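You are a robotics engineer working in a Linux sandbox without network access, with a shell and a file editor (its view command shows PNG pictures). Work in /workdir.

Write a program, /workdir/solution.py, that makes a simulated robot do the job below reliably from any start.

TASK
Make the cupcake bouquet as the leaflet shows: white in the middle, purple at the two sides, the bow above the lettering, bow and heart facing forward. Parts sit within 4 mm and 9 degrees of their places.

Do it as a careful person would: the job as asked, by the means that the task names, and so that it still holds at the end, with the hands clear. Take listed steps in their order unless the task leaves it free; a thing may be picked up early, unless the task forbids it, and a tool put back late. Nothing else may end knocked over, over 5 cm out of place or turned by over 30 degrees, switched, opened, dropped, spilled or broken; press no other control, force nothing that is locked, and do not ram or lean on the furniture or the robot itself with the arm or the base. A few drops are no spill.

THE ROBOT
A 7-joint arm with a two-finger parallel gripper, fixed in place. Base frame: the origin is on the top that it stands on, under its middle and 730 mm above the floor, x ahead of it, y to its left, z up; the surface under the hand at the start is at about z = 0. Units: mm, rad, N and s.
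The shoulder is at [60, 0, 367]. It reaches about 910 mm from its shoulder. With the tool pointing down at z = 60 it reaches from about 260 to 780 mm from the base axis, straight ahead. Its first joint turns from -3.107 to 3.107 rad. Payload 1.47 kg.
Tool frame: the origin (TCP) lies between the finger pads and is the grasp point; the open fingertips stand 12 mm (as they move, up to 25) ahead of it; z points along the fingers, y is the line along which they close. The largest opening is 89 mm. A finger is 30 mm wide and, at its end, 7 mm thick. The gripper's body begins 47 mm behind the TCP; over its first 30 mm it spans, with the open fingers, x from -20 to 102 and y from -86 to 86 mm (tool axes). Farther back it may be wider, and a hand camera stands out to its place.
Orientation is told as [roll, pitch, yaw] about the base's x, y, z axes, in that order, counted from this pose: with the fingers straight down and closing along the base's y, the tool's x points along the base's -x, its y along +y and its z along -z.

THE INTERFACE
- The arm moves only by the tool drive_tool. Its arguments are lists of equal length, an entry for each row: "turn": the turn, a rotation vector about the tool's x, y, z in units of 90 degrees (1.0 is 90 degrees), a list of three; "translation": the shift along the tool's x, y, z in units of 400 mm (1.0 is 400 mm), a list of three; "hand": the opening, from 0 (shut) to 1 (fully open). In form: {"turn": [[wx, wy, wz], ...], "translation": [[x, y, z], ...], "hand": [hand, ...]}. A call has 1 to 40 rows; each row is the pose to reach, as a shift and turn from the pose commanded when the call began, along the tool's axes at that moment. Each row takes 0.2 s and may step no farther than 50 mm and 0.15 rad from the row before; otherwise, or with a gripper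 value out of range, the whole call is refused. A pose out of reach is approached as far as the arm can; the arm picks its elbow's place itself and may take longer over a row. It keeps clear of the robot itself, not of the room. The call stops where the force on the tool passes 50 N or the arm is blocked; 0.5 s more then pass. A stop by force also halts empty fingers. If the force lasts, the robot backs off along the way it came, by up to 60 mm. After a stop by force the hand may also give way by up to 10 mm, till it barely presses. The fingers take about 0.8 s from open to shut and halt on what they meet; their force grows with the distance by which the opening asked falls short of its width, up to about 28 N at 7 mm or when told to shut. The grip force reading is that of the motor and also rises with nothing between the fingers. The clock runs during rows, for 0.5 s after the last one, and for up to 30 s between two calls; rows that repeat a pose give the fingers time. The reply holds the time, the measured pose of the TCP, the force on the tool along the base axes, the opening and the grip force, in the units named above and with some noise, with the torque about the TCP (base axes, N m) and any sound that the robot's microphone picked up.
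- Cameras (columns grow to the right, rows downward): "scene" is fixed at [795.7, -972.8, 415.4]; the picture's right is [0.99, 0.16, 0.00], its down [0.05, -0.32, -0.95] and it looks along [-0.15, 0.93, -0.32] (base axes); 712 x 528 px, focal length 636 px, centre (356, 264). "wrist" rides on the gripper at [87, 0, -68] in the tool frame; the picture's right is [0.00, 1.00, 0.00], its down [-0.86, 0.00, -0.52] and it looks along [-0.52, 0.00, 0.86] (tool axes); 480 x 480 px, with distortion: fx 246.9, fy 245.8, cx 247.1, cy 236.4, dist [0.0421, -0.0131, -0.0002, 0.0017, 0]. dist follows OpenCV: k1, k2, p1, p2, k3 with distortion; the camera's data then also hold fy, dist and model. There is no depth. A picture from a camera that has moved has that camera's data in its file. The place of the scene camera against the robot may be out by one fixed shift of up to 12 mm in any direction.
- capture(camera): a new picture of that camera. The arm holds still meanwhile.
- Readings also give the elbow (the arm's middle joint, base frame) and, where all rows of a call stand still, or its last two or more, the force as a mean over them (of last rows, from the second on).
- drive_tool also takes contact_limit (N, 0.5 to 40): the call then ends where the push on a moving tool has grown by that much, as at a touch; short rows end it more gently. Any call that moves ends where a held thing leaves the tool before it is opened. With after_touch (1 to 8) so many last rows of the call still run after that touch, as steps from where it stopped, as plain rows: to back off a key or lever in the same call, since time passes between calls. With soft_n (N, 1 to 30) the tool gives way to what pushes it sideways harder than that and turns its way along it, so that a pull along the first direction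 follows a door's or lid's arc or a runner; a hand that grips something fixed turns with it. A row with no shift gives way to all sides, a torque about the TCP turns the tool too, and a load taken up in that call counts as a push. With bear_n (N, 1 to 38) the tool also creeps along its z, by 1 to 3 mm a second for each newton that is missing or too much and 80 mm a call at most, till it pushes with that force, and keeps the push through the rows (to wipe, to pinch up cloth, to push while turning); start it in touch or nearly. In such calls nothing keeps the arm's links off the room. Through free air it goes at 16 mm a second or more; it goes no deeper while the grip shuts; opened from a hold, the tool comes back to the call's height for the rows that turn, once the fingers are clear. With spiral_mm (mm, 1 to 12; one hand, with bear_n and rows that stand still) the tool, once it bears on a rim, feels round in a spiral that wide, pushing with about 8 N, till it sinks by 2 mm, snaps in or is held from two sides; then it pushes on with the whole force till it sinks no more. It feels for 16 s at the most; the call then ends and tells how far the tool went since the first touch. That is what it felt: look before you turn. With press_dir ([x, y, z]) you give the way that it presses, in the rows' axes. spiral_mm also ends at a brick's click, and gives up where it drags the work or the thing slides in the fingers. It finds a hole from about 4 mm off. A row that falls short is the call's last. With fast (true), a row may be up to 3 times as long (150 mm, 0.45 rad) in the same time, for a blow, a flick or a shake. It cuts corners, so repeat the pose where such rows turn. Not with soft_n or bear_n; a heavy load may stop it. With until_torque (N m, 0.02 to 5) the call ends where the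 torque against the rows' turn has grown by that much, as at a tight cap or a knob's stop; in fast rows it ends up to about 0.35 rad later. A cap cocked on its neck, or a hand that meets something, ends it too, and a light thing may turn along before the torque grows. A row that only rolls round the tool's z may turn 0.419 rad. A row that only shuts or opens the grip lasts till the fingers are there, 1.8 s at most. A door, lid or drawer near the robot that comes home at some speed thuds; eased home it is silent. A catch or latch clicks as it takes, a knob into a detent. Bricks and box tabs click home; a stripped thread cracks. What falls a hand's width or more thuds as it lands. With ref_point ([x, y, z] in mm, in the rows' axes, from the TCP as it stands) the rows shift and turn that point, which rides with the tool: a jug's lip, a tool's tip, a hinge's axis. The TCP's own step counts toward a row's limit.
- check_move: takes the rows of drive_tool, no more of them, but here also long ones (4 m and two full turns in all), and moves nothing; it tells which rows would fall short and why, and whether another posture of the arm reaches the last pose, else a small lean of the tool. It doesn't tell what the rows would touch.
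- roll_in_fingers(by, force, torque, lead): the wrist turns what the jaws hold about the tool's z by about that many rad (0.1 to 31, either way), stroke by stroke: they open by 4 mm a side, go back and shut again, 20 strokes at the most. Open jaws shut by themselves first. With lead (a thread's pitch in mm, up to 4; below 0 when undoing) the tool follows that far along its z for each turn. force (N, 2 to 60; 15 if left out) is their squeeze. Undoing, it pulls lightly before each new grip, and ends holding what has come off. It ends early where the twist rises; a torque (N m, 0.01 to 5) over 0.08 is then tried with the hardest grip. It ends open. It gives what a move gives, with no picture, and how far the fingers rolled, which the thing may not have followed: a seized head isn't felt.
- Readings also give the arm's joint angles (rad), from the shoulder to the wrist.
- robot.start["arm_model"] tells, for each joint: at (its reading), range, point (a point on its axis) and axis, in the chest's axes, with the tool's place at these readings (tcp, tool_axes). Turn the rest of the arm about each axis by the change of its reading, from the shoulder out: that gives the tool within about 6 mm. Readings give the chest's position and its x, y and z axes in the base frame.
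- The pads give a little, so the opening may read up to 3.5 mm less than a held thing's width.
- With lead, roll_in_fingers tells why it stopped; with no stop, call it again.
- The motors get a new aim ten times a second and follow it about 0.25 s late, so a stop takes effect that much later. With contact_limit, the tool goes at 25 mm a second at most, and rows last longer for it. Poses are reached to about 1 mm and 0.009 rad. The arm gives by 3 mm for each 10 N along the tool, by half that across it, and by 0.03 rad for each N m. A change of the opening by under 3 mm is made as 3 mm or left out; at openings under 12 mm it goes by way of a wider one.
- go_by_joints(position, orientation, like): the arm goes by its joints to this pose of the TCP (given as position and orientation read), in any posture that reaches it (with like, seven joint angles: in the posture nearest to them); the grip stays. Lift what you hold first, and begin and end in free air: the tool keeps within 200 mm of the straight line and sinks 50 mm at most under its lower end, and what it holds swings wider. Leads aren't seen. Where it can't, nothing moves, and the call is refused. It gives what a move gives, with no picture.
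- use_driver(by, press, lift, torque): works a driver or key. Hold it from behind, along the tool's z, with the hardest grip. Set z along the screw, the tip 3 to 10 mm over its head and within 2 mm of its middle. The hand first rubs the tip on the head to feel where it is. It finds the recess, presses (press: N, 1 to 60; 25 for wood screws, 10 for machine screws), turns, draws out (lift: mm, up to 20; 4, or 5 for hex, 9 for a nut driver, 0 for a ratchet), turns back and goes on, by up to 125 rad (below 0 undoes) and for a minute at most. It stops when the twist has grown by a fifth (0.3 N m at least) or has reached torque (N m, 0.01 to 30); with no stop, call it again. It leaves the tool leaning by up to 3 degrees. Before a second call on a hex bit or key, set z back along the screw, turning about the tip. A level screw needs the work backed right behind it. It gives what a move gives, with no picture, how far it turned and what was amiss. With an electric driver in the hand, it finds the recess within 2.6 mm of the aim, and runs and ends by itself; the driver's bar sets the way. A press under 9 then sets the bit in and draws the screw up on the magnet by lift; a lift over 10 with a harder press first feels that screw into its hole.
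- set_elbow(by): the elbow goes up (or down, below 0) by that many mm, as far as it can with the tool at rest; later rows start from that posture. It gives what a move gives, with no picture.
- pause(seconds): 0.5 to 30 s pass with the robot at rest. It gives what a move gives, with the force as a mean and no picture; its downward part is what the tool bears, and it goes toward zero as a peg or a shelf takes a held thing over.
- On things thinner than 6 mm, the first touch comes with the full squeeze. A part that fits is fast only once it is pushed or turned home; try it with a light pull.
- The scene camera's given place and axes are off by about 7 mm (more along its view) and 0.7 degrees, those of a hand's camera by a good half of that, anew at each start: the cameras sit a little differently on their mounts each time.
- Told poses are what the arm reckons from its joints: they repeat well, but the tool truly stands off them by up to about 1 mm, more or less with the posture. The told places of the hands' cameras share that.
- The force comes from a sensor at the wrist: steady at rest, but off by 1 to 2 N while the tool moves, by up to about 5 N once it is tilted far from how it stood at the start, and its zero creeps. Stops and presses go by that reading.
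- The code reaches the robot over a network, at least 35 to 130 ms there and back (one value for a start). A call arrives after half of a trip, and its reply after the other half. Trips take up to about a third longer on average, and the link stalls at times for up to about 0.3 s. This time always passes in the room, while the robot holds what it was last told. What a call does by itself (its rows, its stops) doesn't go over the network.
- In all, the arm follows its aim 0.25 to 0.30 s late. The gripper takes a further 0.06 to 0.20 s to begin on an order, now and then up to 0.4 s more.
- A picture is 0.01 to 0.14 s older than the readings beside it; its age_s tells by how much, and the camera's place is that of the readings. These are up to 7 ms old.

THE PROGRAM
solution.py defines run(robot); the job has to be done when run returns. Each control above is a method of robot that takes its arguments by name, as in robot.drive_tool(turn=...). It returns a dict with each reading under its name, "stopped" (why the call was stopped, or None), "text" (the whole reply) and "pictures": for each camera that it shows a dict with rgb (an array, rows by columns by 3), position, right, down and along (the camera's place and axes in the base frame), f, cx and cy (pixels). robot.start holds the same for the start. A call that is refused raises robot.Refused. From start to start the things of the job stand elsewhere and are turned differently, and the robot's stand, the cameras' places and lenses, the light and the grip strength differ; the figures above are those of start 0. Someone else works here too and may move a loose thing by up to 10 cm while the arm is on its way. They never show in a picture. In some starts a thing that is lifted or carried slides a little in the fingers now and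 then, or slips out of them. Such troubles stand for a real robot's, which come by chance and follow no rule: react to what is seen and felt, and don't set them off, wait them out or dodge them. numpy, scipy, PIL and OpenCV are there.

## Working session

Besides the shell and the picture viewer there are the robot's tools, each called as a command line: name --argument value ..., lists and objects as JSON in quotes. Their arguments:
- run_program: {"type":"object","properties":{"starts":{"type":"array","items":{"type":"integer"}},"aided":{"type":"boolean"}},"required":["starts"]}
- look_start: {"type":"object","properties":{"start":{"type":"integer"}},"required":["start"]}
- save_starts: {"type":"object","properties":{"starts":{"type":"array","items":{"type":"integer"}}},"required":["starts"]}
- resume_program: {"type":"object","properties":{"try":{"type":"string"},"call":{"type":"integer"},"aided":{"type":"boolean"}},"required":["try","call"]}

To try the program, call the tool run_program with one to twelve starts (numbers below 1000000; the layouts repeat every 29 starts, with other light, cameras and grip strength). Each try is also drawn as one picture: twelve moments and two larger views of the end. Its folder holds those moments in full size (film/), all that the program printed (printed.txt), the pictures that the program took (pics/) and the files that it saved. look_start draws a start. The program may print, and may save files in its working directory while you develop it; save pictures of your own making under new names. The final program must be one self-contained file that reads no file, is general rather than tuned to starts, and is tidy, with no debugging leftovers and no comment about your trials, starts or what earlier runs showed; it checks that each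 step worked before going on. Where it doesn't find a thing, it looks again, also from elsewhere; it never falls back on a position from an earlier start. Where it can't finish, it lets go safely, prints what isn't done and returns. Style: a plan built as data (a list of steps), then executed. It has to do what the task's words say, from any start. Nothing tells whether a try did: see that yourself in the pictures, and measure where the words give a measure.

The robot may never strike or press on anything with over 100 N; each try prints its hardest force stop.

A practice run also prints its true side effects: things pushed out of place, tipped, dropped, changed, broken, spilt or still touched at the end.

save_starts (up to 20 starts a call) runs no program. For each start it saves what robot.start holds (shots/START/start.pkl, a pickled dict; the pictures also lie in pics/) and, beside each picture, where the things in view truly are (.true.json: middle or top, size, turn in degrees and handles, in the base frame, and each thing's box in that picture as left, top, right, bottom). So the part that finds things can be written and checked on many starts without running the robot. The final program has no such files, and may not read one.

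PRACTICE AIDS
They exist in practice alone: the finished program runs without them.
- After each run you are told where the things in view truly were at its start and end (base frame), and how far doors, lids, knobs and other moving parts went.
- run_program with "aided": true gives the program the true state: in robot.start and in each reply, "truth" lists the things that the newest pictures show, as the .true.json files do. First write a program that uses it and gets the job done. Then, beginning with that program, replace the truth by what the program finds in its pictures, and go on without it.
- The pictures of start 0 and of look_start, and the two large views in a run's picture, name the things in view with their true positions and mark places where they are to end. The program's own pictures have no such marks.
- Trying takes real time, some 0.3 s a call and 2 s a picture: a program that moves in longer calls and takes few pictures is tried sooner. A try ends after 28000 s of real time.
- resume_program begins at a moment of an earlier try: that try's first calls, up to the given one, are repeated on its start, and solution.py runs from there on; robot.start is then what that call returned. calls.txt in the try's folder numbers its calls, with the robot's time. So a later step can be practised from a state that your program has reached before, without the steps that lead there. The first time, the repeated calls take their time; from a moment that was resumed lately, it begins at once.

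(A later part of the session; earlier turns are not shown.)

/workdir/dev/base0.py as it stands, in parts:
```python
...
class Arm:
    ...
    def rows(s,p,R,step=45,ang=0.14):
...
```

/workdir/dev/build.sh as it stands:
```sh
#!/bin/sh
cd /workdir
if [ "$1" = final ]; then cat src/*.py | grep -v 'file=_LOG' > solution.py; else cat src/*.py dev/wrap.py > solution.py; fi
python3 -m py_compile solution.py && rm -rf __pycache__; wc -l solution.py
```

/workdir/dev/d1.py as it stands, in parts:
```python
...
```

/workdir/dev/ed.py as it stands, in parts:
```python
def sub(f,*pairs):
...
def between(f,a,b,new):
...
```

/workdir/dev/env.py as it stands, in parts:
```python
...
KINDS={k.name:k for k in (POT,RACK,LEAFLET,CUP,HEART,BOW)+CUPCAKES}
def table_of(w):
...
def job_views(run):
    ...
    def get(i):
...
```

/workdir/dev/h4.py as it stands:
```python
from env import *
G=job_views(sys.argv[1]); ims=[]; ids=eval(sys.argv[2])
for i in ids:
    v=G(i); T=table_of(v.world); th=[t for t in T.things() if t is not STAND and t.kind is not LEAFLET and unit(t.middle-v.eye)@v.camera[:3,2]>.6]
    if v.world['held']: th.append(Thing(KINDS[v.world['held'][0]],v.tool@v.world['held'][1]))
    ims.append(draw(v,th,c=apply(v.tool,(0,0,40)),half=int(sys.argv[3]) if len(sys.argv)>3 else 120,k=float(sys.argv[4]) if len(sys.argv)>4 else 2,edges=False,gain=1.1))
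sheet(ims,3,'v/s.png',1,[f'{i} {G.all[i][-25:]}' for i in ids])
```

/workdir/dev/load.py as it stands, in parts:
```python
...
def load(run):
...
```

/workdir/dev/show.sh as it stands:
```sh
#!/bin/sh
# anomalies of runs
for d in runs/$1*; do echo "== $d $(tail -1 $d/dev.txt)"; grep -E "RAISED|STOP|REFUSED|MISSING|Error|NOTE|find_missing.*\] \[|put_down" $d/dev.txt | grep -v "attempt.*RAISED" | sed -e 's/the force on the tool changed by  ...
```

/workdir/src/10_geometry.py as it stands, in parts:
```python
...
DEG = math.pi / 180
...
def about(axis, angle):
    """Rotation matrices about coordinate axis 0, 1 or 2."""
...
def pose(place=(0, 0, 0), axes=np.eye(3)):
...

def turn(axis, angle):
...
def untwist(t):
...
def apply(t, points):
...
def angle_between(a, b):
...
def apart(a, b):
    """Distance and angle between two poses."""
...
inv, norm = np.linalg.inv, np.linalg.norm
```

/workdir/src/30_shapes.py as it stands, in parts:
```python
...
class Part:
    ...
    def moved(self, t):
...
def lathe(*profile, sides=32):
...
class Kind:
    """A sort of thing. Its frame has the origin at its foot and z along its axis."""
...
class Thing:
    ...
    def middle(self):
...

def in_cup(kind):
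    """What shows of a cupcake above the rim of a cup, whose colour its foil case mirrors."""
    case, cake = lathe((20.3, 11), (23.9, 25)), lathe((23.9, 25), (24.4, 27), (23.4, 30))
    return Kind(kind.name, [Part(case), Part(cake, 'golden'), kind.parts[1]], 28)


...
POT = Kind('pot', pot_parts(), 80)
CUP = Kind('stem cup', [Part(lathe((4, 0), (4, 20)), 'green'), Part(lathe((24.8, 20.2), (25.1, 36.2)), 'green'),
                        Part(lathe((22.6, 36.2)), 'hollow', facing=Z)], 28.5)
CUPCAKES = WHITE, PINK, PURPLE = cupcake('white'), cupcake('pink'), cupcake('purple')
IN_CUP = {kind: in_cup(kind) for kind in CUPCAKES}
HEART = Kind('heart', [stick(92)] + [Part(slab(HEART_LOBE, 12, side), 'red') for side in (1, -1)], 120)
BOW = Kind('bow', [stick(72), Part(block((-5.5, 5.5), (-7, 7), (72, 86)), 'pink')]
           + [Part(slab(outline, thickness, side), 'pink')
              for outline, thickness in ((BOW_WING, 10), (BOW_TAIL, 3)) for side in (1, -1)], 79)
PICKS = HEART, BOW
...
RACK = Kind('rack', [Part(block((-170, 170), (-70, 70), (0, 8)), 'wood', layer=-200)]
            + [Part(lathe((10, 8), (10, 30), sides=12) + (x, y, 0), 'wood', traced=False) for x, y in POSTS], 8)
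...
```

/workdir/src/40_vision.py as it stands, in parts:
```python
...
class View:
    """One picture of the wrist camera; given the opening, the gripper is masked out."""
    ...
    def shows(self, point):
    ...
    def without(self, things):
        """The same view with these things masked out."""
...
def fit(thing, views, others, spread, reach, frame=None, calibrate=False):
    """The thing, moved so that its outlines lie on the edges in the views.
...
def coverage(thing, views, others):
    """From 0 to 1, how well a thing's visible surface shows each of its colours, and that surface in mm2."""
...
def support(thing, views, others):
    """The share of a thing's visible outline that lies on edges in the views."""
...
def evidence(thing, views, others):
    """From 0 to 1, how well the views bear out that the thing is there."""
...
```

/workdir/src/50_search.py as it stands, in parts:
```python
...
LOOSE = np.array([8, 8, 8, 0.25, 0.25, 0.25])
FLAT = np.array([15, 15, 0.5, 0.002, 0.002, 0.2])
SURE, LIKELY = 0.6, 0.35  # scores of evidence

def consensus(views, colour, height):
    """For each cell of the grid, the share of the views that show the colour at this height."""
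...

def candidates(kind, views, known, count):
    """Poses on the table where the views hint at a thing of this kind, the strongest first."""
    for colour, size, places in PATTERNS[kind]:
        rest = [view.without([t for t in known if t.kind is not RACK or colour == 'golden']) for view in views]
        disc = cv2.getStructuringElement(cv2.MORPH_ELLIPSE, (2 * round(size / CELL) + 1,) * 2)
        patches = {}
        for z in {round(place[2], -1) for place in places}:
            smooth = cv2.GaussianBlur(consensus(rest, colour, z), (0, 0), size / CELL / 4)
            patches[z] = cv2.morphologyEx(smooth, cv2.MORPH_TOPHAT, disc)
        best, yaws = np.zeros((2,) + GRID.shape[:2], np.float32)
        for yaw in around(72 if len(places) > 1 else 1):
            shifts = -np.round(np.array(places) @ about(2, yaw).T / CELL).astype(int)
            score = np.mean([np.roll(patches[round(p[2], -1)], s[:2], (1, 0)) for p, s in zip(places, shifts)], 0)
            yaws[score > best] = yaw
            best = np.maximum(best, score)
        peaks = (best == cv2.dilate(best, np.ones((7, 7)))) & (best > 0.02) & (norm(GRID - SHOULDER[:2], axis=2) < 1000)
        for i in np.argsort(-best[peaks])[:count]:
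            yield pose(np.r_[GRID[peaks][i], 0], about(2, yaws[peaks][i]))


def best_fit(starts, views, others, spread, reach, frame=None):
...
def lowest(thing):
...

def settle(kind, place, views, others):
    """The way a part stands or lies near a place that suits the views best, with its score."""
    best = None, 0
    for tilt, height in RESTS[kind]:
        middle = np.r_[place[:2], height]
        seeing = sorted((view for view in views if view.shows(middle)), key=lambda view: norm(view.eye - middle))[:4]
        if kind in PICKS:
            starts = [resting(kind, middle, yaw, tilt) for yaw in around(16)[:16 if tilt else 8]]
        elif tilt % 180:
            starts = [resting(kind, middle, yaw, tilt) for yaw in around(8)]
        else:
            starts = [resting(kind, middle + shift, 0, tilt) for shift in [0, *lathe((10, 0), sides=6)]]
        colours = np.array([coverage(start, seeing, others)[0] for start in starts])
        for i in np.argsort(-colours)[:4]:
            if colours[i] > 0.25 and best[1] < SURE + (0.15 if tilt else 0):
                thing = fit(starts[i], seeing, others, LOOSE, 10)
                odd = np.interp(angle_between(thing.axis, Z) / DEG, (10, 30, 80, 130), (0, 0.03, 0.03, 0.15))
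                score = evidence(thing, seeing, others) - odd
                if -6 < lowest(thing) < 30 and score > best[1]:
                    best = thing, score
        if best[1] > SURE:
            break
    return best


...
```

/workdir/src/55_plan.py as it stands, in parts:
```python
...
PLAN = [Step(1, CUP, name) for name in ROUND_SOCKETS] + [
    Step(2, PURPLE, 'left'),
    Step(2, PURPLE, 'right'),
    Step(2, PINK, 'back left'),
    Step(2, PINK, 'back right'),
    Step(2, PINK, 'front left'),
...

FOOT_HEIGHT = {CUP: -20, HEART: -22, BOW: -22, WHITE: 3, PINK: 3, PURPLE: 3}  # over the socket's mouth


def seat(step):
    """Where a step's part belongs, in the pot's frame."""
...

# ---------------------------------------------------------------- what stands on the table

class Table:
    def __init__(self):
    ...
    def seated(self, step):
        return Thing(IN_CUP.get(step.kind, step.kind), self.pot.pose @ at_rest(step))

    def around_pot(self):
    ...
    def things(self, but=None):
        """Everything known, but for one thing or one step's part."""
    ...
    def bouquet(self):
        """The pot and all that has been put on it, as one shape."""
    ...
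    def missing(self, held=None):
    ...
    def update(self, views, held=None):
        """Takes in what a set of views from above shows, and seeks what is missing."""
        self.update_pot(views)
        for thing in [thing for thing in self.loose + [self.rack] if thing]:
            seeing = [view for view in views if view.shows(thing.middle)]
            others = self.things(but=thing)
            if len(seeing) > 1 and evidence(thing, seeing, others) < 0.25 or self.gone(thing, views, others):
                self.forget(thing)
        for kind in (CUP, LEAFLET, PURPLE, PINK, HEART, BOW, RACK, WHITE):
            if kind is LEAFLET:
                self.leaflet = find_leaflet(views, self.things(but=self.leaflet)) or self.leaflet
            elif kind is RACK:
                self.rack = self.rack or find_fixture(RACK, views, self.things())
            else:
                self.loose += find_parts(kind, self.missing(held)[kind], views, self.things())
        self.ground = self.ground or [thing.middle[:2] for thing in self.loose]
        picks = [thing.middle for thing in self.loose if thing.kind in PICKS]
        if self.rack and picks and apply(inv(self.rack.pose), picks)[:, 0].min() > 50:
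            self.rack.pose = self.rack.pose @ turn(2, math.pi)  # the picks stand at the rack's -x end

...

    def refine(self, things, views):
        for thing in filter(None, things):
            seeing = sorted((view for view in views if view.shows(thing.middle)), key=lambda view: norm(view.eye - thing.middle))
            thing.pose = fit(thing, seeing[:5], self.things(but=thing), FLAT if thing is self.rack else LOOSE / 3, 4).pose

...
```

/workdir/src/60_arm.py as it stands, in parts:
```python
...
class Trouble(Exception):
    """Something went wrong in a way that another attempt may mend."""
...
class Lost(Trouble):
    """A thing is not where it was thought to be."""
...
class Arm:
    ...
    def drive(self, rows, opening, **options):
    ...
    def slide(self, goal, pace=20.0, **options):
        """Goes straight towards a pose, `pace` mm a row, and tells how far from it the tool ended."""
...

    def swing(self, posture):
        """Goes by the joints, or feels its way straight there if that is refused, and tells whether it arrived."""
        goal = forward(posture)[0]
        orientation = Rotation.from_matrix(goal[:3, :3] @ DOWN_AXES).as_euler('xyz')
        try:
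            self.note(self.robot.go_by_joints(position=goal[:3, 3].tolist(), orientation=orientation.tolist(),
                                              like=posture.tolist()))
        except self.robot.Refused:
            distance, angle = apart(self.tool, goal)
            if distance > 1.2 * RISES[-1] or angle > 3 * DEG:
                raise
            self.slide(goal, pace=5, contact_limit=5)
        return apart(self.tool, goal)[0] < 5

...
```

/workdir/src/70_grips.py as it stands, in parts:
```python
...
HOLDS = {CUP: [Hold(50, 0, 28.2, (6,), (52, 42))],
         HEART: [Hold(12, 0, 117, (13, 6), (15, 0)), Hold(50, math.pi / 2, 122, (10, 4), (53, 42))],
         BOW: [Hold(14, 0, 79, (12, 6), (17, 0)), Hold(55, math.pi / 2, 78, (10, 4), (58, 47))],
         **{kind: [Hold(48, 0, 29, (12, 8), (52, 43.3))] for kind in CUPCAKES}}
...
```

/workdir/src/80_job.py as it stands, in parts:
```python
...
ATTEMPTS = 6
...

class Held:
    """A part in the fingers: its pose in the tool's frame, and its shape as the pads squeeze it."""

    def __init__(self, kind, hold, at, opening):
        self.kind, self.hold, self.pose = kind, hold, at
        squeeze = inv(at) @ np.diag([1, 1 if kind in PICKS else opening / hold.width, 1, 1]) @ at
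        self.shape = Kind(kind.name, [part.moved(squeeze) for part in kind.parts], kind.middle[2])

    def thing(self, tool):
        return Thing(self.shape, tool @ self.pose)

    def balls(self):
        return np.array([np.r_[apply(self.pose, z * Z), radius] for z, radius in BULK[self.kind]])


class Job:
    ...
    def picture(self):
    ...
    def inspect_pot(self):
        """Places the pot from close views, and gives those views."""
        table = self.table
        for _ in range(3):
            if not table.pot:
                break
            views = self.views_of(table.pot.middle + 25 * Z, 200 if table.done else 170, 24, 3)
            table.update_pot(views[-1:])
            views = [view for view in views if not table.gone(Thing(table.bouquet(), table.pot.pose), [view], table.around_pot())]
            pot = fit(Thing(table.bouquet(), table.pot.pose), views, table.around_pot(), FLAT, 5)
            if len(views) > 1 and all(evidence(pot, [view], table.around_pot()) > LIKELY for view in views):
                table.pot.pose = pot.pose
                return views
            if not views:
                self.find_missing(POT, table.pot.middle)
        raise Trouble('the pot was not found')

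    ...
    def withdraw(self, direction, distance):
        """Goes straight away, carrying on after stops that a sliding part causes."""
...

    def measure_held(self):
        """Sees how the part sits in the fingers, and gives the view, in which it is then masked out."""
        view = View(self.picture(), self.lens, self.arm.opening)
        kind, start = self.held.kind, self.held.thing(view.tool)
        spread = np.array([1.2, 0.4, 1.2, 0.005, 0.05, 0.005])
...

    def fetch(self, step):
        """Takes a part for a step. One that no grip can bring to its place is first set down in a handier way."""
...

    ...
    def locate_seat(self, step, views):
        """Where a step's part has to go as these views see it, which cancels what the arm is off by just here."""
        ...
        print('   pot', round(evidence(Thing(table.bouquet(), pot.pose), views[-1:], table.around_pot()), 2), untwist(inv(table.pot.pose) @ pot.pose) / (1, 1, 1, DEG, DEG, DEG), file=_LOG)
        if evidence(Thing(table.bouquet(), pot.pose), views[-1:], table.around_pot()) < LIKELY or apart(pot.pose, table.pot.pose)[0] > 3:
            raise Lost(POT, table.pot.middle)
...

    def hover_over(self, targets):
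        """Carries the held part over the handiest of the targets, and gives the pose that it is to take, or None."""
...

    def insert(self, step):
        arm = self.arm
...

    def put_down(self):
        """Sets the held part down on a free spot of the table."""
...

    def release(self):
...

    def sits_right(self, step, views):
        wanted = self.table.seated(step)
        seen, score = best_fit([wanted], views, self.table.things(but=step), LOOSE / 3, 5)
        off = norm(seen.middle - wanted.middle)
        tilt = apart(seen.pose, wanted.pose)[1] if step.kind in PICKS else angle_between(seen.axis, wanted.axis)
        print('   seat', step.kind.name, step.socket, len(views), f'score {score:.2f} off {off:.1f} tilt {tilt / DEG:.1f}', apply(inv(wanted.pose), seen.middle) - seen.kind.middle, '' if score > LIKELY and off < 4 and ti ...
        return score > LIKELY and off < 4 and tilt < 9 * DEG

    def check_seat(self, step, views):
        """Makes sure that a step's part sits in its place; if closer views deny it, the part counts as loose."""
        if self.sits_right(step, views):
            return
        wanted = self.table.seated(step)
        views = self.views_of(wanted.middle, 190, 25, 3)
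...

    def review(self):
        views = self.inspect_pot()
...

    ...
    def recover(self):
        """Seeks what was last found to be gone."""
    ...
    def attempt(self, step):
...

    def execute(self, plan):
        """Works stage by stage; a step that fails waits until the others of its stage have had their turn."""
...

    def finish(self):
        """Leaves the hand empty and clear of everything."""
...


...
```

```bash
cd /workdir; python3 - <<'EOF'
import sys; sys.path.insert(0,'dev')
from ed import *
J='src/80_job.py'
between(J,'class Held:','    def balls(self):','''class Held:
    """A part in the fingers: its pose in the tool's frame, and its shape as the pads squeeze it."""

    def __init__(self, kind, hold, at, opening):
        self.kind, self.hold, self.pose = kind, hold, at
        self.squeeze = inv(at) @ np.diag([1, 1 if kind in PICKS else opening / hold.width, 1, 1]) @ at

    def thing(self, tool, seated=False):
        parts = [part.moved(self.squeeze) for part in (as_seated(self.kind) if seated else self.kind).parts]
        return Thing(Kind(self.kind.name, parts, self.kind.middle[2]), tool @ self.pose)

''')
between(J,'    def measure_held(self):','    def fetch(self','''    def measure_held(self, seated=False):
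        """Sees how the part sits in the fingers, and gives the view, in which it is then masked out.

        One view tells little along its line of sight, so the part is expected to slide downward and to swivel.
        """
        view = View(self.picture(), self.lens, self.arm.opening)
        kind, start = self.held.kind, self.held.thing(view.tool, seated)
        downward = max(math.atan2(-view.tool[2, 0], -view.tool[2, 2]), -10 * DEG)
        frame = pose(start.middle, view.tool[:3, :3] @ about(1, downward))
        spread = np.array([0.8 if kind in PICKS else 0.08, 0.4, 1.2, 0.005, 0.05, 0.005])
        seen, score = best_fit([start], [view], [], spread, 4, frame)
        if score < SURE or norm(seen.middle - start.middle) > 2:
            starts = [Thing(start.kind, frame @ pose(drop * Z, about(1, pitch)) @ inv(frame) @ start.pose)
                      for drop in (-5, 0, 5, 10) for pitch in (-0.3, -0.12, 0, 0.12, 0.3)]
            slid, better = best_fit(starts, [view], [], spread * (1, 1, 3, 1, 3, 1), 6, frame)
            if better > score + 0.06:
                seen, score = slid, better
        shut = kind not in CUPCAKES and self.arm.opening < self.held.hold.width - 6
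        if shut or score < FAINT:
            self.held = None
            raise Lost(kind, start.middle)
        print('   held', f'{score:.2f}', self.arm.opening, self.arm.grip_force, (seen.middle - start.middle) @ view.tool[:3, :3], untwist(seen.pose @ inv(start.pose))[3:] @ view.tool[:3, :3] / DEG, 'NOTE' if norm(seen.middle - start.middle) > 2.5 or score < 0.4 else '', file=_LOG)
        if norm(seen.middle - start.middle) > 1 or apart(seen.pose, start.pose)[0] > 1:
            self.held.pose = inv(view.tool) @ seen.pose
        return view.without([seen])

''')
between(J,'    def insert(self, step):','    def put_down(self','''    def lower_into(self, target):
        """Lowers the held part into its place; a stem that lands on the socket's rim is let slide down the chamfer."""
        arm, axis = self.arm, target[:3, 2]

        def height():
            return (arm.tool @ self.held.pose - target)[:3, 3] @ axis

        touch = dict(contact_limit=3) if self.held.kind in CUPCAKES else dict(contact_limit=8, soft_n=1.8)
        arm.slide(target @ inv(self.held.pose), pace=1.8, **touch)
        if self.held.kind not in CUPCAKES and height() > 12:
            self.measure_held()
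            arm.bear(-axis, bear_n=5, soft_n=1.2)
            arm.slide(pose(-height() * axis) @ arm.tool, pace=1.8, **touch)
        self.measure_held(seated=True)
        foot = arm.tool @ self.held.pose
        return height() < 3.5 and apart(foot, target)[0] < 7 and angle_between(foot[:3, 2], axis) < 10 * DEG

    def insert(self, step):
        arm = self.arm
        planned = self.table.seated(step).pose
        end = self.hover_over(planned[None])
        if end is None:
            self.put_down()
            raise Trouble(f'the {step.kind.name} needs another grip')
        spin, depth = inv(planned) @ end, SEAT_DEPTH[step.kind]
        views = [self.measure_held()]
        target = self.locate_seat(step, views) @ spin
        top = arm.tool[:3, 3]
        try:
            for nudge in [np.zeros(3), *lathe((1 if step.kind in CUPCAKES else 2.5, 0), sides=4)]:
                arm.slide(target @ pose((depth + 12) * Z) @ inv(self.held.pose), pace=15)
                target = self.locate_seat(step, views + [self.measure_held()]) @ spin
                arm.slide(target @ pose(nudge + (depth + 4) * Z) @ inv(self.held.pose), pace=10)
                if self.lower_into(target @ pose(nudge)):
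                    self.release()
                    self.table.done.append(step)
                    return
                self.withdraw(target[:3, 2], depth + 4 - (arm.tool @ self.held.pose - target)[:3, 3] @ target[:3, 2])
            self.failed.append(target @ inv(self.held.pose))
            raise Trouble(f'the {step.kind.name} did not go in')
        finally:
            self.withdraw(target[:3, 2], (top - arm.tool[:3, 3]) @ target[:3, 2])

''')
between(J,'    def sits_right(self','    def review(self','''    def sits_right(self, step, views):
        wanted = self.table.seated(step)
        seen, score = best_fit([wanted], views, self.table.things(but=step), LOOSE / 4, 5)
        print('   seat', step.kind.name, step.socket, len(views), f'score {score:.2f} tilt {angle_between(seen.axis, wanted.axis) / DEG:.1f} {apart(seen.pose, wanted.pose)[1] / DEG:.1f}', apply(inv(wanted.pose), seen.middle) - seen.kind.middle, '' if score > LIKELY and in_place(seen, wanted) else 'NOTE', file=_LOG)
        return score > LIKELY and in_place(seen, wanted)

    def check_seat(self, step, views):
        """Makes sure that a step's part sits in its place; if further views deny it, the part is sought anew."""
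        if not self.sits_right(step, views) and not self.sits_right(step, self.inspect_pot()):
            self.table.done.remove(step)
            raise Lost(step.kind, self.table.seated(step).middle)

''')
between(J,'    def execute(self','    def finish(self','''    def next_step(self, plan, failures):
        """Stage follows stage; a step that fails waits until the others of its stage have had their turn."""
        def urgency(step):
            return step.stage, bool(self.held) and self.held.kind is not step.kind, failures[step] // 2

        return min((step for step in plan if step not in self.table.done), key=urgency, default=None)

    def execute(self, plan):
        failures = Counter()
        while True:
            step = None
            try:
                self.recover()
                step = self.next_step(plan, failures)
                if not step:
                    return self.review()
                self.attempt(step)
            except Trouble as trouble:
                self.lost = trouble if isinstance(trouble, Lost) else None
                failures[step] += 1
                if failures[step] == ATTEMPTS:
                    raise

''')
sub(J,"all(evidence(pot, [view], table.around_pot()) > LIKELY for view in views)","evidence(pot, views, table.around_pot()) > LIKELY and all(evidence(pot, [view], table.around_pot()) > FAINT for view in views)",
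 "table.around_pot()) < LIKELY or apart(pot.pose","table.around_pot()) < FAINT or apart(pot.pose")
sub('src/60_arm.py','''    def swing(self, posture):''','''    def bear(self, direction, **forces):
        """Presses in a direction for three seconds, giving way to the sides."""
        self.drive(np.zeros((15, 6)), self.asked, press_dir=(direction @ self.tool[:3, :3]).tolist(), **forces)

    def swing(self, posture):''')
sub('src/30_shapes.py','''def in_cup(kind):
    """What shows of a cupcake above the rim of a cup, whose colour its foil case mirrors."""
''','''@functools.cache
def as_seated(kind):
    """What shows of a part in its place: a cupcake's foot is hidden, and its foil case mirrors the cup."""
    if kind not in CUPCAKES:
        return kind
''',"IN_CUP = {kind: in_cup(kind) for kind in CUPCAKES}\n","")
P='src/55_plan.py'
sub(P,"IN_CUP.get(step.kind, step.kind)","as_seated(step.kind)",
"# over the socket's mouth\n","# over the socket's mouth\nSEAT_DEPTH = {CUP: 20, HEART: 22, BOW: 22, WHITE: 13, PINK: 13, PURPLE: 13}  # how far a part goes in\n",
'''

# ---------------------------------------------------------------- what stands''','''

def in_place(thing, wanted):
    turned = apart(thing.pose, wanted.pose)[1] if thing.kind in PICKS else 0
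    return (norm(thing.middle - wanted.middle) < 4 and angle_between(thing.axis, wanted.axis) < 9 * DEG
            and min(turned, math.pi - turned) < 9 * DEG)


# ---------------------------------------------------------------- what stands''',
'''        self.ground = self.ground or''','''        for kind in self.missing(held) if self.pot and self.ground else ():
            self.search_pot(kind, [view for view in views if view.shows(self.pot.middle)])
        self.ground = self.ground or''',
'''    def refine(self''','''    def search_pot(self, kind, views):
        """Seeks a part that has come down on the pot; if that happens to be its place, the step is done."""
        stages = {step.stage for step in PLAN if step.kind is kind}
        vacant = [step for step in PLAN if step not in self.done and step.stage in stages]
        if not vacant or len(views) < 2:
            return
        known = self.things()
        found = [best_fit([self.seated(step._replace(kind=kind)) for step in vacant], views, known, LOOSE, 10)]
        found += [settle(kind, at[:3, 3], views, known, floor) for floor in (80, 115)
                  for at in candidates(kind, views, known, 3, floor) if norm((at - self.pot.pose)[:2, 3]) < 110]
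        thing, score = max(found, key=lambda pair: pair[1])
        print('   on pot NOTE', kind.name, score, apply(inv(self.pot.pose), thing.middle), thing.axis, file=_LOG)
        if score > LIKELY:
            steps = [step for step in vacant if step.kind is kind and in_place(thing, self.seated(step))]
            self.done.append(steps[0]) if steps else self.loose.append(Thing(kind, thing.pose))

    def refine(self''')
S='src/50_search.py'
sub(S,"SURE, LIKELY = 0.6, 0.35","SURE, LIKELY, FAINT = 0.6, 0.35, 0.22",
'''def candidates(kind, views, known, count):
    """Poses on the table where the views hint at a thing of this kind, the strongest first."""
''','''def candidates(kind, views, known, count, floor=0):
    """Poses where the views hint at a thing of this kind, on the table or on a higher floor; the strongest first."""
''',
"        rest = [view.without([t for t in known if t.kind is not RACK or colour == 'golden']) for view in views]\n",
"        under = POT if floor else None if colour == 'golden' else RACK\n        rest = [view.without([thing for thing in known if thing.kind is not under]) for view in views]\n",
"consensus(rest, colour, z)","consensus(rest, colour, floor + z)",
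"def settle(kind, place, views, others):","def settle(kind, place, views, others, floor=0):",
"np.r_[place[:2], height]","np.r_[place[:2], floor + height]","-6 < lowest(thing) < 30","-6 < lowest(thing) - floor < 30")
EOF
dev/build.sh
```

```text
1723 solution.py
```

run_program --starts '[11,20]' --aided true

```text
start 11: the program ran to its end; ended at 628 s after 447 calls; force stops 0; side effects: none; picture: runs/028_start11/film.png
truly, at the start (base frame, mm): bouquet pot middle [442.0, -74.0, 59.0], turned -135.0 degrees; green stem cup middle [726.0, 307.0, 15.0], turned 149.0 degrees; green stem cup middle [475.0, 322.0, 19.0], turned 139.0 degrees; green stem cup middle [721.0, 113.0, 29.0], turned -133.0 degrees; green stem cup middle [396.0, 229.0, 19.0], turned -72.0 degrees; green stem cup middle [265.0, 89.0, 19.0], turned -51.0 degrees; green stem cup middle [638.0, -21.0, 20.0], turned 138.0 degrees; green stem cup middle [645.0, 111.0, 24.0], turned 20.0 degrees; white rose cupcake middle [175.0, -172.0, 28.0], turned 148.0 degrees; purple rose cupcake middle [230.0, -316.0, 26.0], turned -115.0 degrees; pink rose cupcake middle [211.0, -112.0, 28.0], turned -118.0 degrees; pink rose cupcake middle [101.0, -291.0, 28.0], turned -71.0 degrees; purple rose cupcake middle [292.0, -127.0, 28.0], turned -23.0 degrees; pink rose cupcake middle [138.0, -232.0, 28.0], turned 23.0 degrees; pink rose cupcake middle [417.0, -243.0, 24.0], turned -7.0 degrees; pink bow pick middle [769.0, 164.0, 55.0], turned -133.0 degrees
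truly, at the end (base frame, mm): bouquet pot middle [442.0, -75.0, 59.0], turned -135.0 degrees; green stem cup middle [380.0, -60.0, 99.0], turned -108.0 degrees; green stem cup middle [398.0, -124.0, 99.0], turned 111.0 degrees; green stem cup middle [462.0, -141.0, 99.0], turned -148.0 degrees; green stem cup middle [509.0, -93.0, 99.0], turned -71.0 degrees; green stem cup middle [491.0, -30.0, 99.0], turned -109.0 degrees; green stem cup middle [427.0, -13.0, 99.0], turned -20.0 degrees; green stem cup middle [445.0, -77.0, 117.0], turned 118.0 degrees; white rose cupcake middle [445.0, -77.0, 145.0], turned -140.0 degrees; purple rose cupcake middle [501.0, -20.0, 124.0], turned -48.0 degrees; pink rose cupcake middle [368.0, -56.0, 124.0], turned -50.0 degrees; pink rose cupcake middle [466.0, -153.0, 124.0], turned 57.0 degrees; purple rose cupcake middle [389.0, -135.0, 124.0], turned 33.0 degrees; pink rose cupcake middle [424.0, 1.0, 124.0], turned 113.0 degrees; pink rose cupcake middle [522.0, -97.0, 124.0], turned 72.0 degrees; pink bow pick middle [375.0, -9.0, 112.0], turned 45.0 degrees

start 20: the program ran to its end; ended at 877 s after 577 calls; force stops 0; side effects: cb cake7 broken; picture: runs/028_start20/film.png
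truly, at the start (base frame, mm): bouquet pot middle [397.0, -415.0, 59.0], turned 174.0 degrees; green stem cup middle [706.0, -145.0, 19.0], turned 74.0 degrees; green stem cup middle [690.0, -281.0, 29.0], turned -180.0 degrees; green stem cup middle [690.0, -355.0, 29.0], turned -180.0 degrees; green stem cup middle [620.0, -281.0, 29.0], turned -180.0 degrees; green stem cup middle [550.0, -281.0, 29.0], turned -180.0 degrees; green stem cup middle [565.0, -448.0, 19.0], turned 165.0 degrees; green stem cup middle [590.0, -545.0, 19.0], turned 88.0 degrees; white rose cupcake middle [125.0, -267.0, 28.0], turned 98.0 degrees; purple rose cupcake middle [124.0, -494.0, 24.0], turned -72.0 degrees; pink rose cupcake middle [194.0, -257.0, 28.0], turned -168.0 degrees; pink rose cupcake middle [-50.0, -343.0, 27.0], turned 100.0 degrees; purple rose cupcake middle [204.0, -330.0, 28.0], turned -74.0 degrees; pink rose cupcake middle [55.0, -277.0, 28.0], turned -27.0 degrees; pink rose cupcake middle [221.0, -517.0, 24.0], turned 120.0 degrees; pink bow pick middle [760.0, -355.0, 55.0], turned -180.0 degrees
truly, at the end (base frame, mm): bouquet pot middle [397.0, -415.0, 59.0], turned 174.0 degrees; green stem cup middle [436.0, -365.0, 99.0], turned 20.0 degrees; green stem cup middle [370.0, -358.0, 99.0], turned 146.0 degrees; green stem cup middle [397.0, -418.0, 117.0], turned 156.0 degrees; green stem cup middle [462.0, -425.0, 99.0], turned -138.0 degrees; green stem cup middle [357.0, -472.0, 99.0], turned 154.0 degrees; green stem cup middle [330.0, -411.0, 99.0], turned 111.0 degrees; green stem cup middle [424.0, -479.0, 99.0], turned 118.0 degrees; white rose cupcake middle [396.0, -420.0, 145.0], turned 102.0 degrees; purple rose cupcake middle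 [317.0, -409.0, 124.0], turned -110.0 degrees; pink rose cupcake middle [430.0, -491.0, 124.0], turned -1.0 degrees; pink rose cupcake middle [444.0, -354.0, 124.0], turned -114.0 degrees; purple rose cupcake middle [476.0, -427.0, 124.0], turned -156.0 degrees; pink rose cupcake middle [364.0, -345.0, 124.0], turned 63.0 degrees; pink rose cupcake middle [349.0, -484.0, 120.0], turned 141.0 degrees; pink bow pick middle [407.0, -322.0, 112.0], turned -6.0 degrees
Stopped because the pot was not found. Not done: the last check.
```

```bash
cd /workdir; dev/show.sh 028 200 30
```

```text
== runs/028_start11 real 1092 cpu 66 calls 448 pics 143
52 STOP insert/lower_into/slide stopped in row 14: TOUCH None [-1.3, -0.2, 0.3]
   held 0.39 48.5 25.2 [-0.13 -0.04 -0.22] [ 0.1   0.75 -0.06] NOTE
   held 0.38 47.9 25.0 [-0.14  0.07 -0.43] [-0.02  0.46  0.01] NOTE
249 STOP fetch/take/close_on/grip stopped in row 1: the held thing left the tool; the commanded pose is now the measured one None [-0.9, -0.7, 1.7]
326 STOP fetch/take/close_on/grip stopped in row 1: the held thing left the tool; the commanded pose is now the measured one None [-0.7, -0.3, 0.5]
   held 0.39 44.6 2.1 [-0.01 -0.1   0.48] [-0.02 -1.71  0.  ] NOTE
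== runs/028_start20 real 1515 cpu 101 calls 578 pics 202
99 STOP insert/lower_into/slide stopped in row 9: TOUCH None [0.0, -0.1, 1.0]
102 STOP insert/lower_into/slide stopped in row 6: TOUCH None [-0.7, -0.5, 0.8]
108 STOP insert/lower_into/slide stopped in row 9: TOUCH None [-0.2, 0.2, 1.1]
111 STOP insert/lower_into/slide stopped in row 6: TOUCH None [0.3, 0.0, 0.8]
c175 p59 approach [<stem cup [ 690.6 -279.2   38.8] t0.1> [[[50 0 28.20 [6] [52 42]] A A]]] RAISED Trouble('the stem cup cannot be gripped')
c175 p59 take [<stem cup [ 690.6 -279.2   38.8] t0.1> [[[50 0 28.20 [6] [52 42]] A A]]] RAISED Trouble('the stem cup cannot be gripped')
194 STOP insert/lower_into/slide stopped in row 14: TOUCH None [0.0, 0.1, 0.5]
   held 0.35 44.4 1.8 [-0.05  0.02  0.35] [-0.01 -0.45 -0.  ] NOTE
   held 0.39 44.0 2.2 [-0.05  0.25  0.41] [ 0.01 -0.67  0.  ] NOTE
   held 0.62 12.0 21.4 [-0.9   0.37  3.26] [-0.   16.24  0.07] NOTE
   held 0.55 12.0 21.0 [-0.98  0.    7.75] [ 0.   11.71 -0.  ] NOTE
   seat heart back 1 score 0.00 tilt 0.0 0.0 [-0.  0. -0.] NOTE
c438 p140 inspect_pot [] RAISED Trouble('the pot was not found')
c438 p140 check_seat [heart@back [V]] RAISED Trouble('the pot was not found')
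452 REFUSED insert/hover_over/go_to_work/go/travel/<genexpr>/swing it found no way there; nothing moved [ 421. -258.  265.] [-0.3   0.3  -0.01  1.93 -0.63  1.44  0.23]
454 REFUSED insert/hover_over/go_to_work/go/travel/<genexpr>/swing it found no way there; nothing moved [ 421. -258.  265.] [-0.3   0.3  -0.01  1.93 -0.63  1.44  0.23]
c486 p156 inspect_pot [] RAISED Trouble('the pot was not found')
c486 p156 review [] RAISED Trouble('the pot was not found')
c504 p165 inspect_pot [] RAISED Trouble('the pot was not found')
c504 p165 review [] RAISED Trouble('the pot was not found')
c522 p174 inspect_pot [] RAISED Trouble('the pot was not found')
c522 p174 review [] RAISED Trouble('the pot was not found')
c540 p183 inspect_pot [] RAISED Trouble('the pot was not found')
c540 p183 review [] RAISED Trouble('the pot was not found')
c558 p192 inspect_pot [] RAISED Trouble('the pot was not found')
c558 p192 review [] RAISED Trouble('the pot was not found')
c576 p201 inspect_pot [] RAISED Trouble('the pot was not found')
c576 p201 review [] RAISED Trouble('the pot was not found')
Stopped because the pot was not found. Not done: the last check.
```

View /workdir/runs/028_start20/film.png

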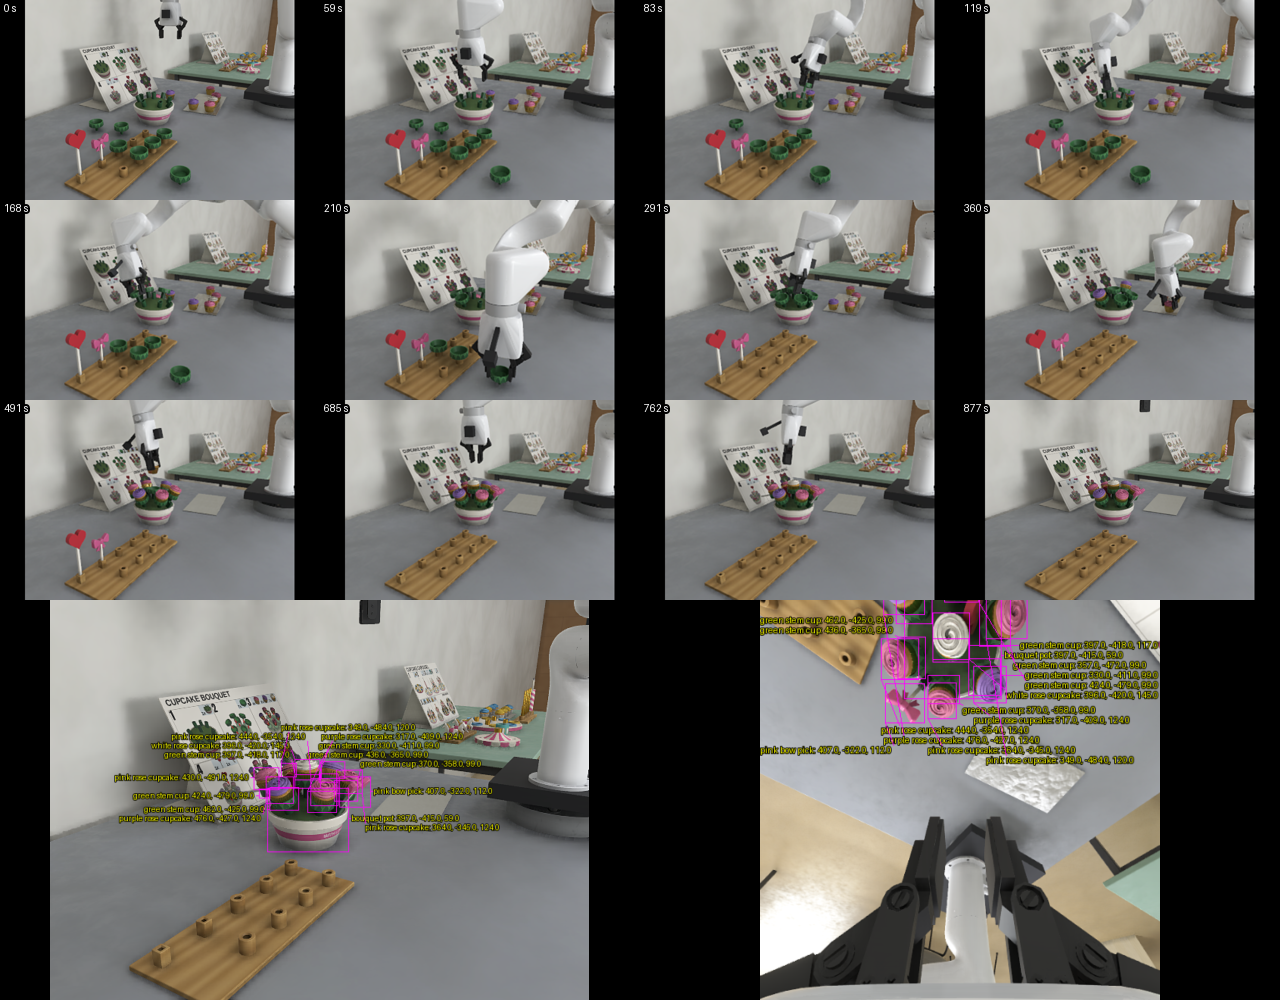

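```bash
cd /workdir; python3 -c "
import pickle,collections
L=pickle.load(open('runs/028_start11/log.pkl','rb'))
print(collections.Counter((n,tuple(d.get('pictures',{})),'truth' in d) for n,k,d in L if isinstance(d,dict)))"; grep -n -A22 "approach \[<heart" runs/028_start20/dev.txt | cut -c1-170; grep -B3 "approach \[<heart" runs/028_start20/dev.txt | cut -c1-170; python3 dev/d1.py runs/028_start20 "range(402,421)" heart | cut -c1-190
```

```text
Counter({('drive_tool', (), True): 186, ('capture', ('wrist',), True): 142, ('go_by_joints', (), True): 79, ('pause', (), True): 40, ('start', ('scene', 'wrist'), True): 1})
332:c394 p123 approach [<heart [ 835.6 -354.3  124.7] t0.0> [[[12 0 117 [13 6] [15 0]] A A] [[50 1.57 122 [10 4] [53 42]] A A]]] -> [[4.17 [12 0 117 [13 6] [15 0]] T[ -8.
333-c397 p124 sight [<heart [ 835.4 -354.3  125.3] t0.0> [V V]] -> 0.93 (0.0s)
334-   held 0.62 12.0 21.4 [-0.9   0.37  3.26] [-0.   16.24  0.07] NOTE
335-c403 p125 measure_held [] -> V (0.3s)
336-c403 p125 take [<heart [ 835.4 -354.3  125.3] t0.0> [[[12 0 117 [13 6] [15 0]] A A] [[50 1.57 122 [10 4] [53 42]] A A]]] -> None (0.5s)
337-   held 0.58 12.0 21.9 [ 0.21 -0.08 -0.23] [ 0.01  0.41 -0.02] 
338-c406 p126 measure_held [] -> V (0.2s)
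339-   pot 0.39 [-0.09  0.21 -0.03  0.    0.    0.01]
340-c406 p126 locate_seat [heart@back [V]] -> T[ 390.1 -484.3   74.6] (0.1s)
341-   held 0.76 12.0 21.7 [ 2.03 -0.   -0.77] [-0.01 -4.01  0.01] 
342-c408 p127 measure_held [] -> V (0.4s)
343-   pot 0.34 [ 0.47  0.33 -0.02  0.   -0.   -0.  ]
344-c408 p127 locate_seat [heart@back [V V]] -> T[ 389.5 -484.3   74.6] (0.1s)
345-   held 0.55 12.0 21.0 [-0.98  0.    7.75] [ 0.   11.71 -0.  ] NOTE
346-c411 p128 measure_held [] -> V (0.3s)
347-   held 0.56 12.0 21.5 [ 0.01 -0.   -1.27] [ 0.   -0.45 -0.  ] 
348-c414 p129 measure_held [] -> V (0.2s)
349-   pot 0.34 [-0.19  0.15  0.01  0.   -0.    0.01]
350-c414 p129 locate_seat [heart@back [V V]] -> T[ 390.2 -484.2   74.7] (0.1s)
351-   held 0.56 12.0 21.7 [ 0.3  -0.   -0.13] [ 0.    0.33 -0.  ] 
352-c417 p130 measure_held [] -> V (0.2s)
353-c419 p130 insert [heart@back] -> None (1.8s)
354-   seat heart back 1 score 0.00 tilt 0.0 0.0 [-0.  0. -0.] NOTE
c391 p122 attempt [white cupcake@middle] -> None (2.5s)
   grip cost 4.2 w 12 open 28 lean -45 [-0.7   1.03  0.33  1.22  0.44  0.29 -0.96]
c394 p123 sight [<heart [ 835.6 -354.3  124.7] t0.0> [V]] -> 0.90 (0.0s)
c394 p123 approach [<heart [ 835.6 -354.3  124.7] t0.0> [[[12 0 117 [13 6] [15 0]] A A] [[50 1.57 122 [10 4] [53 42]] A A]]] -> [[4.17 [12 0 117 [13 6] [15 0]] T[ -8.4   
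402 drive ch/take/withdraw/slide [ 827.2 -354.5  179.2] [0.5, 0.4, -0.1] 12.0  
403 captu etch/take/measure_held []     est [-34.4    0.    46.24]
404 go_by travel/<genexpr>/swing [ 372.7 -468.4  335.1] [0.5, 0.0, 0.2] 12.0  
405 go_by travel/<genexpr>/swing [ 382.  -483.   275.4] [0.4, 0.1, -0.2] 12.0  
406 captu pt/insert/measure_held []     est [-23.55   0.33  58.32]
407 drive e/attempt/insert/slide [ 386.8 -485.7  252.8] [4.5, -0.2, 16.4] 12.0  
408 captu pt/insert/measure_held []     est [-23.55   0.33  58.32]
409 drive e/attempt/insert/slide [ 375.6 -479.9  216.2] [-1.2, 0.1, 1.8] 12.0  
410 drive nsert/lower_into/slide [ 379.3 -482.9  203.3] [-1.8, 0.8, 3.6] 12.0  
411 captu ower_into/measure_held []     est [-24.64   0.33  55.69]
412 drive /insert/withdraw/slide [ 380.5 -481.9  231.6] [0.4, 0.5, 0.1] 12.0  
413 drive e/attempt/insert/slide [ 380.  -484.1  246.2] [0.1, 0.1, -0.1] 12.0  
414 captu pt/insert/measure_held []     est [-16.16   0.33  68.24]
415 drive e/attempt/insert/slide [ 383.7 -481.9  236.9] [0.5, 0.1, 0.1] 12.0  
416 drive nsert/lower_into/slide [ 384.1 -483.2  211.3] [0.3, 0.1, 0.1] 12.0  
417 captu ower_into/measure_held []     est [-16.53   0.33  66.82]
418 drive pt/insert/release/grip [ 384.1 -483.3  211.4] [0.3, 0.1, 0.2] 21.2  
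419 drive /insert/withdraw/slide [ 383.5 -483.1  275.8] [0.4, 0.0, 0.3] 20.8  
420 captu execute/attempt []    
```

```bash
cd /workdir; python3 dev/h4.py runs/028_start20 "[397,403,406,408,417,420]" 120 1.9
```

```text
(no output)
```

View /workdir/v/s.png

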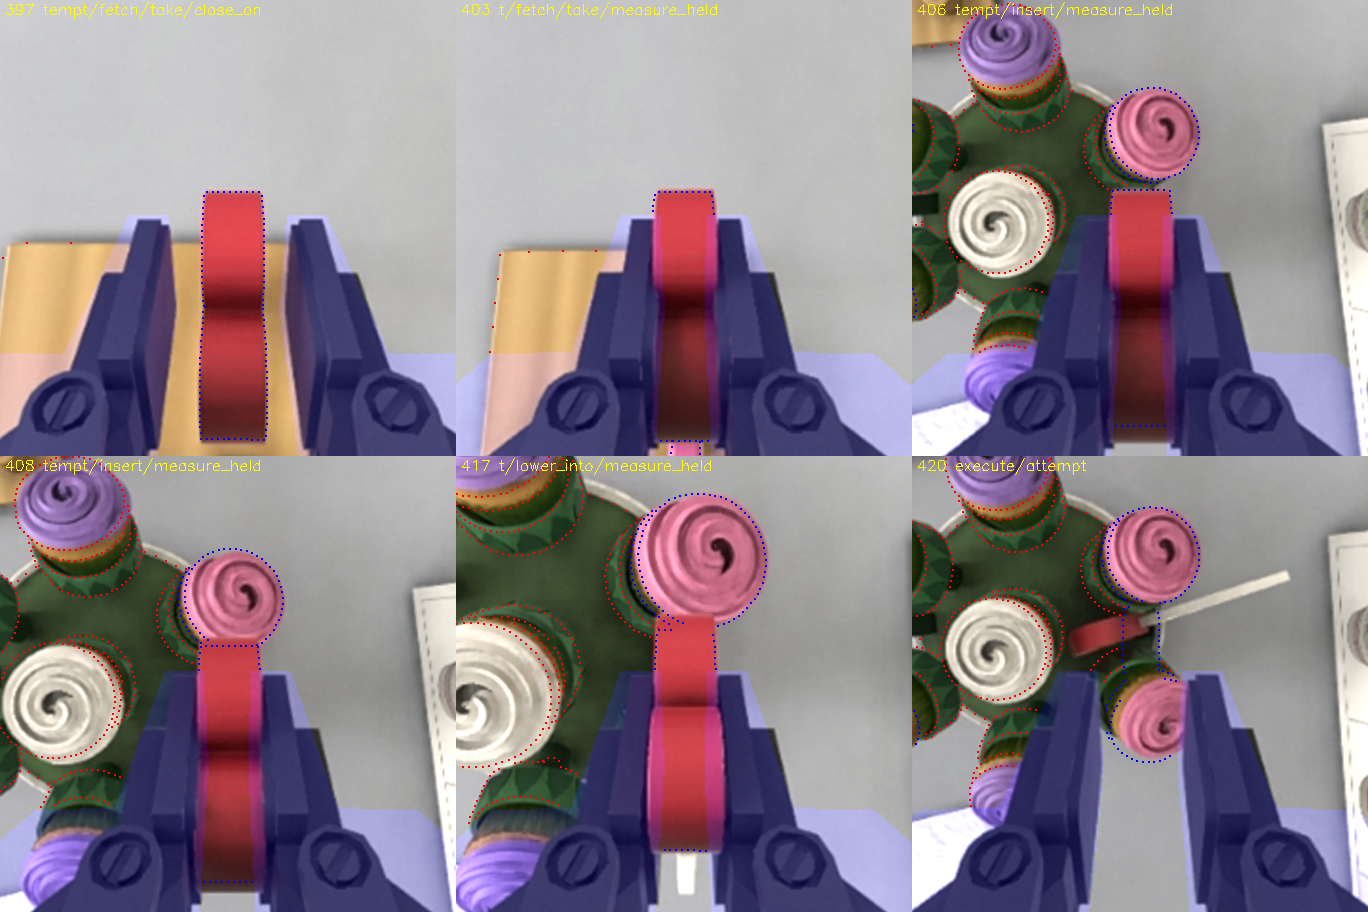

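```bash
cd /workdir; cat > dev/p2.py <<'EOF'
from env import *
for r in sys.argv[1:]:
    G=job_views(r); rows={}
    for i,tag in G.all.items():
        if not('insert/measure_held' in tag or 'inspect_pot' in tag) or 'sweep' in tag or 'begin' in tag or i>500: continue
        v=G(i); T=table_of(v.world)
        if v.world['held']: K=KINDS[v.world['held'][0]]; v=v.without([Held(K,HOLDS[K][0],v.world['held'][1],v.op).thing(v.tool)])
        tops=[T.seated(s) for s in T.done if s.kind is not CUP]
        PC=Kind('b',POT.parts+[p.moved(seat(s)) for s in T.done if s.kind is CUP for p in CUP.parts],80)
        out=[]
        for K,o in ((T.bouquet(),T.around_pot()),(PC,T.around_pot()+tops),(POT,T.things(but=T.pot))):
            for sh in ((0,0,0),(7,3,0),(-25,20,0)):
                f=fit(Thing(K,pose(sh)@T.pot.pose),[v],o,(1.5,1.5,.5,.002,.002,.012),5)
                out.append(support(f,[v],o)*(coverage(f,[v],o)[0]) if not(sh[0] and norm(f.pose[:3,3]-T.pot.pose[:3,3]-sh)>3) else 0)
        rows.setdefault((len(T.done)//4*4,'inspect' in tag),[]).append(out)
    for k,a in rows.items():
        a=np.array(a).reshape(-1,3,3); print(k,len(a),' | '.join(f"{a[:,j,0].min():.2f}..{a[:,j,0].max():.2f} vs {a[:,j,1].max():.2f} {a[:,j,2].max():.2f}" for j in range(3)))
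EOF
python3 dev/p2.py runs/028_start20 runs/028_start11
```

```text
(0, False) 10 0.74..0.86 vs 0.12 0.05 | 0.74..0.86 vs 0.12 0.05 | 0.81..0.86 vs 0.14 0.05
(4, False) 8 0.73..0.83 vs 0.17 0.06 | 0.73..0.83 vs 0.17 0.06 | 0.69..0.85 vs 0.17 0.02
(8, False) 8 0.46..0.79 vs 0.17 0.02 | 0.62..0.79 vs 0.17 0.05 | 0.72..0.83 vs 0.10 0.03
(12, False) 9 0.28..0.52 vs 0.16 0.01 | 0.36..0.67 vs 0.13 0.04 | 0.58..0.77 vs 0.12 0.03
(12, True) 9 0.22..0.24 vs 0.00 0.00 | 0.33..0.51 vs 0.09 0.02 | 0.50..0.72 vs 0.05 0.01
(16, True) 16 0.21..0.25 vs 0.05 0.00 | 0.32..0.49 vs 0.08 0.02 | 0.42..0.64 vs 0.02 0.00
(0, False) 8 0.65..0.87 vs 0.23 0.09 | 0.65..0.87 vs 0.23 0.09 | 0.70..0.87 vs 0.16 0.01
(4, False) 8 0.74..0.81 vs 0.19 0.08 | 0.74..0.81 vs 0.19 0.08 | 0.77..0.83 vs 0.20 0.01
(8, False) 8 0.53..0.67 vs 0.14 0.04 | 0.56..0.75 vs 0.19 0.07 | 0.65..0.77 vs 0.12 0.03
(12, False) 8 0.30..0.56 vs 0.13 0.01 | 0.36..0.65 vs 0.14 0.04 | 0.51..0.73 vs 0.25 0.03
(16, True) 3 0.42..0.45 vs 0.00 0.00 | 0.37..0.44 vs 0.09 0.02 | 0.45..0.63 vs 0.10 0.00
```

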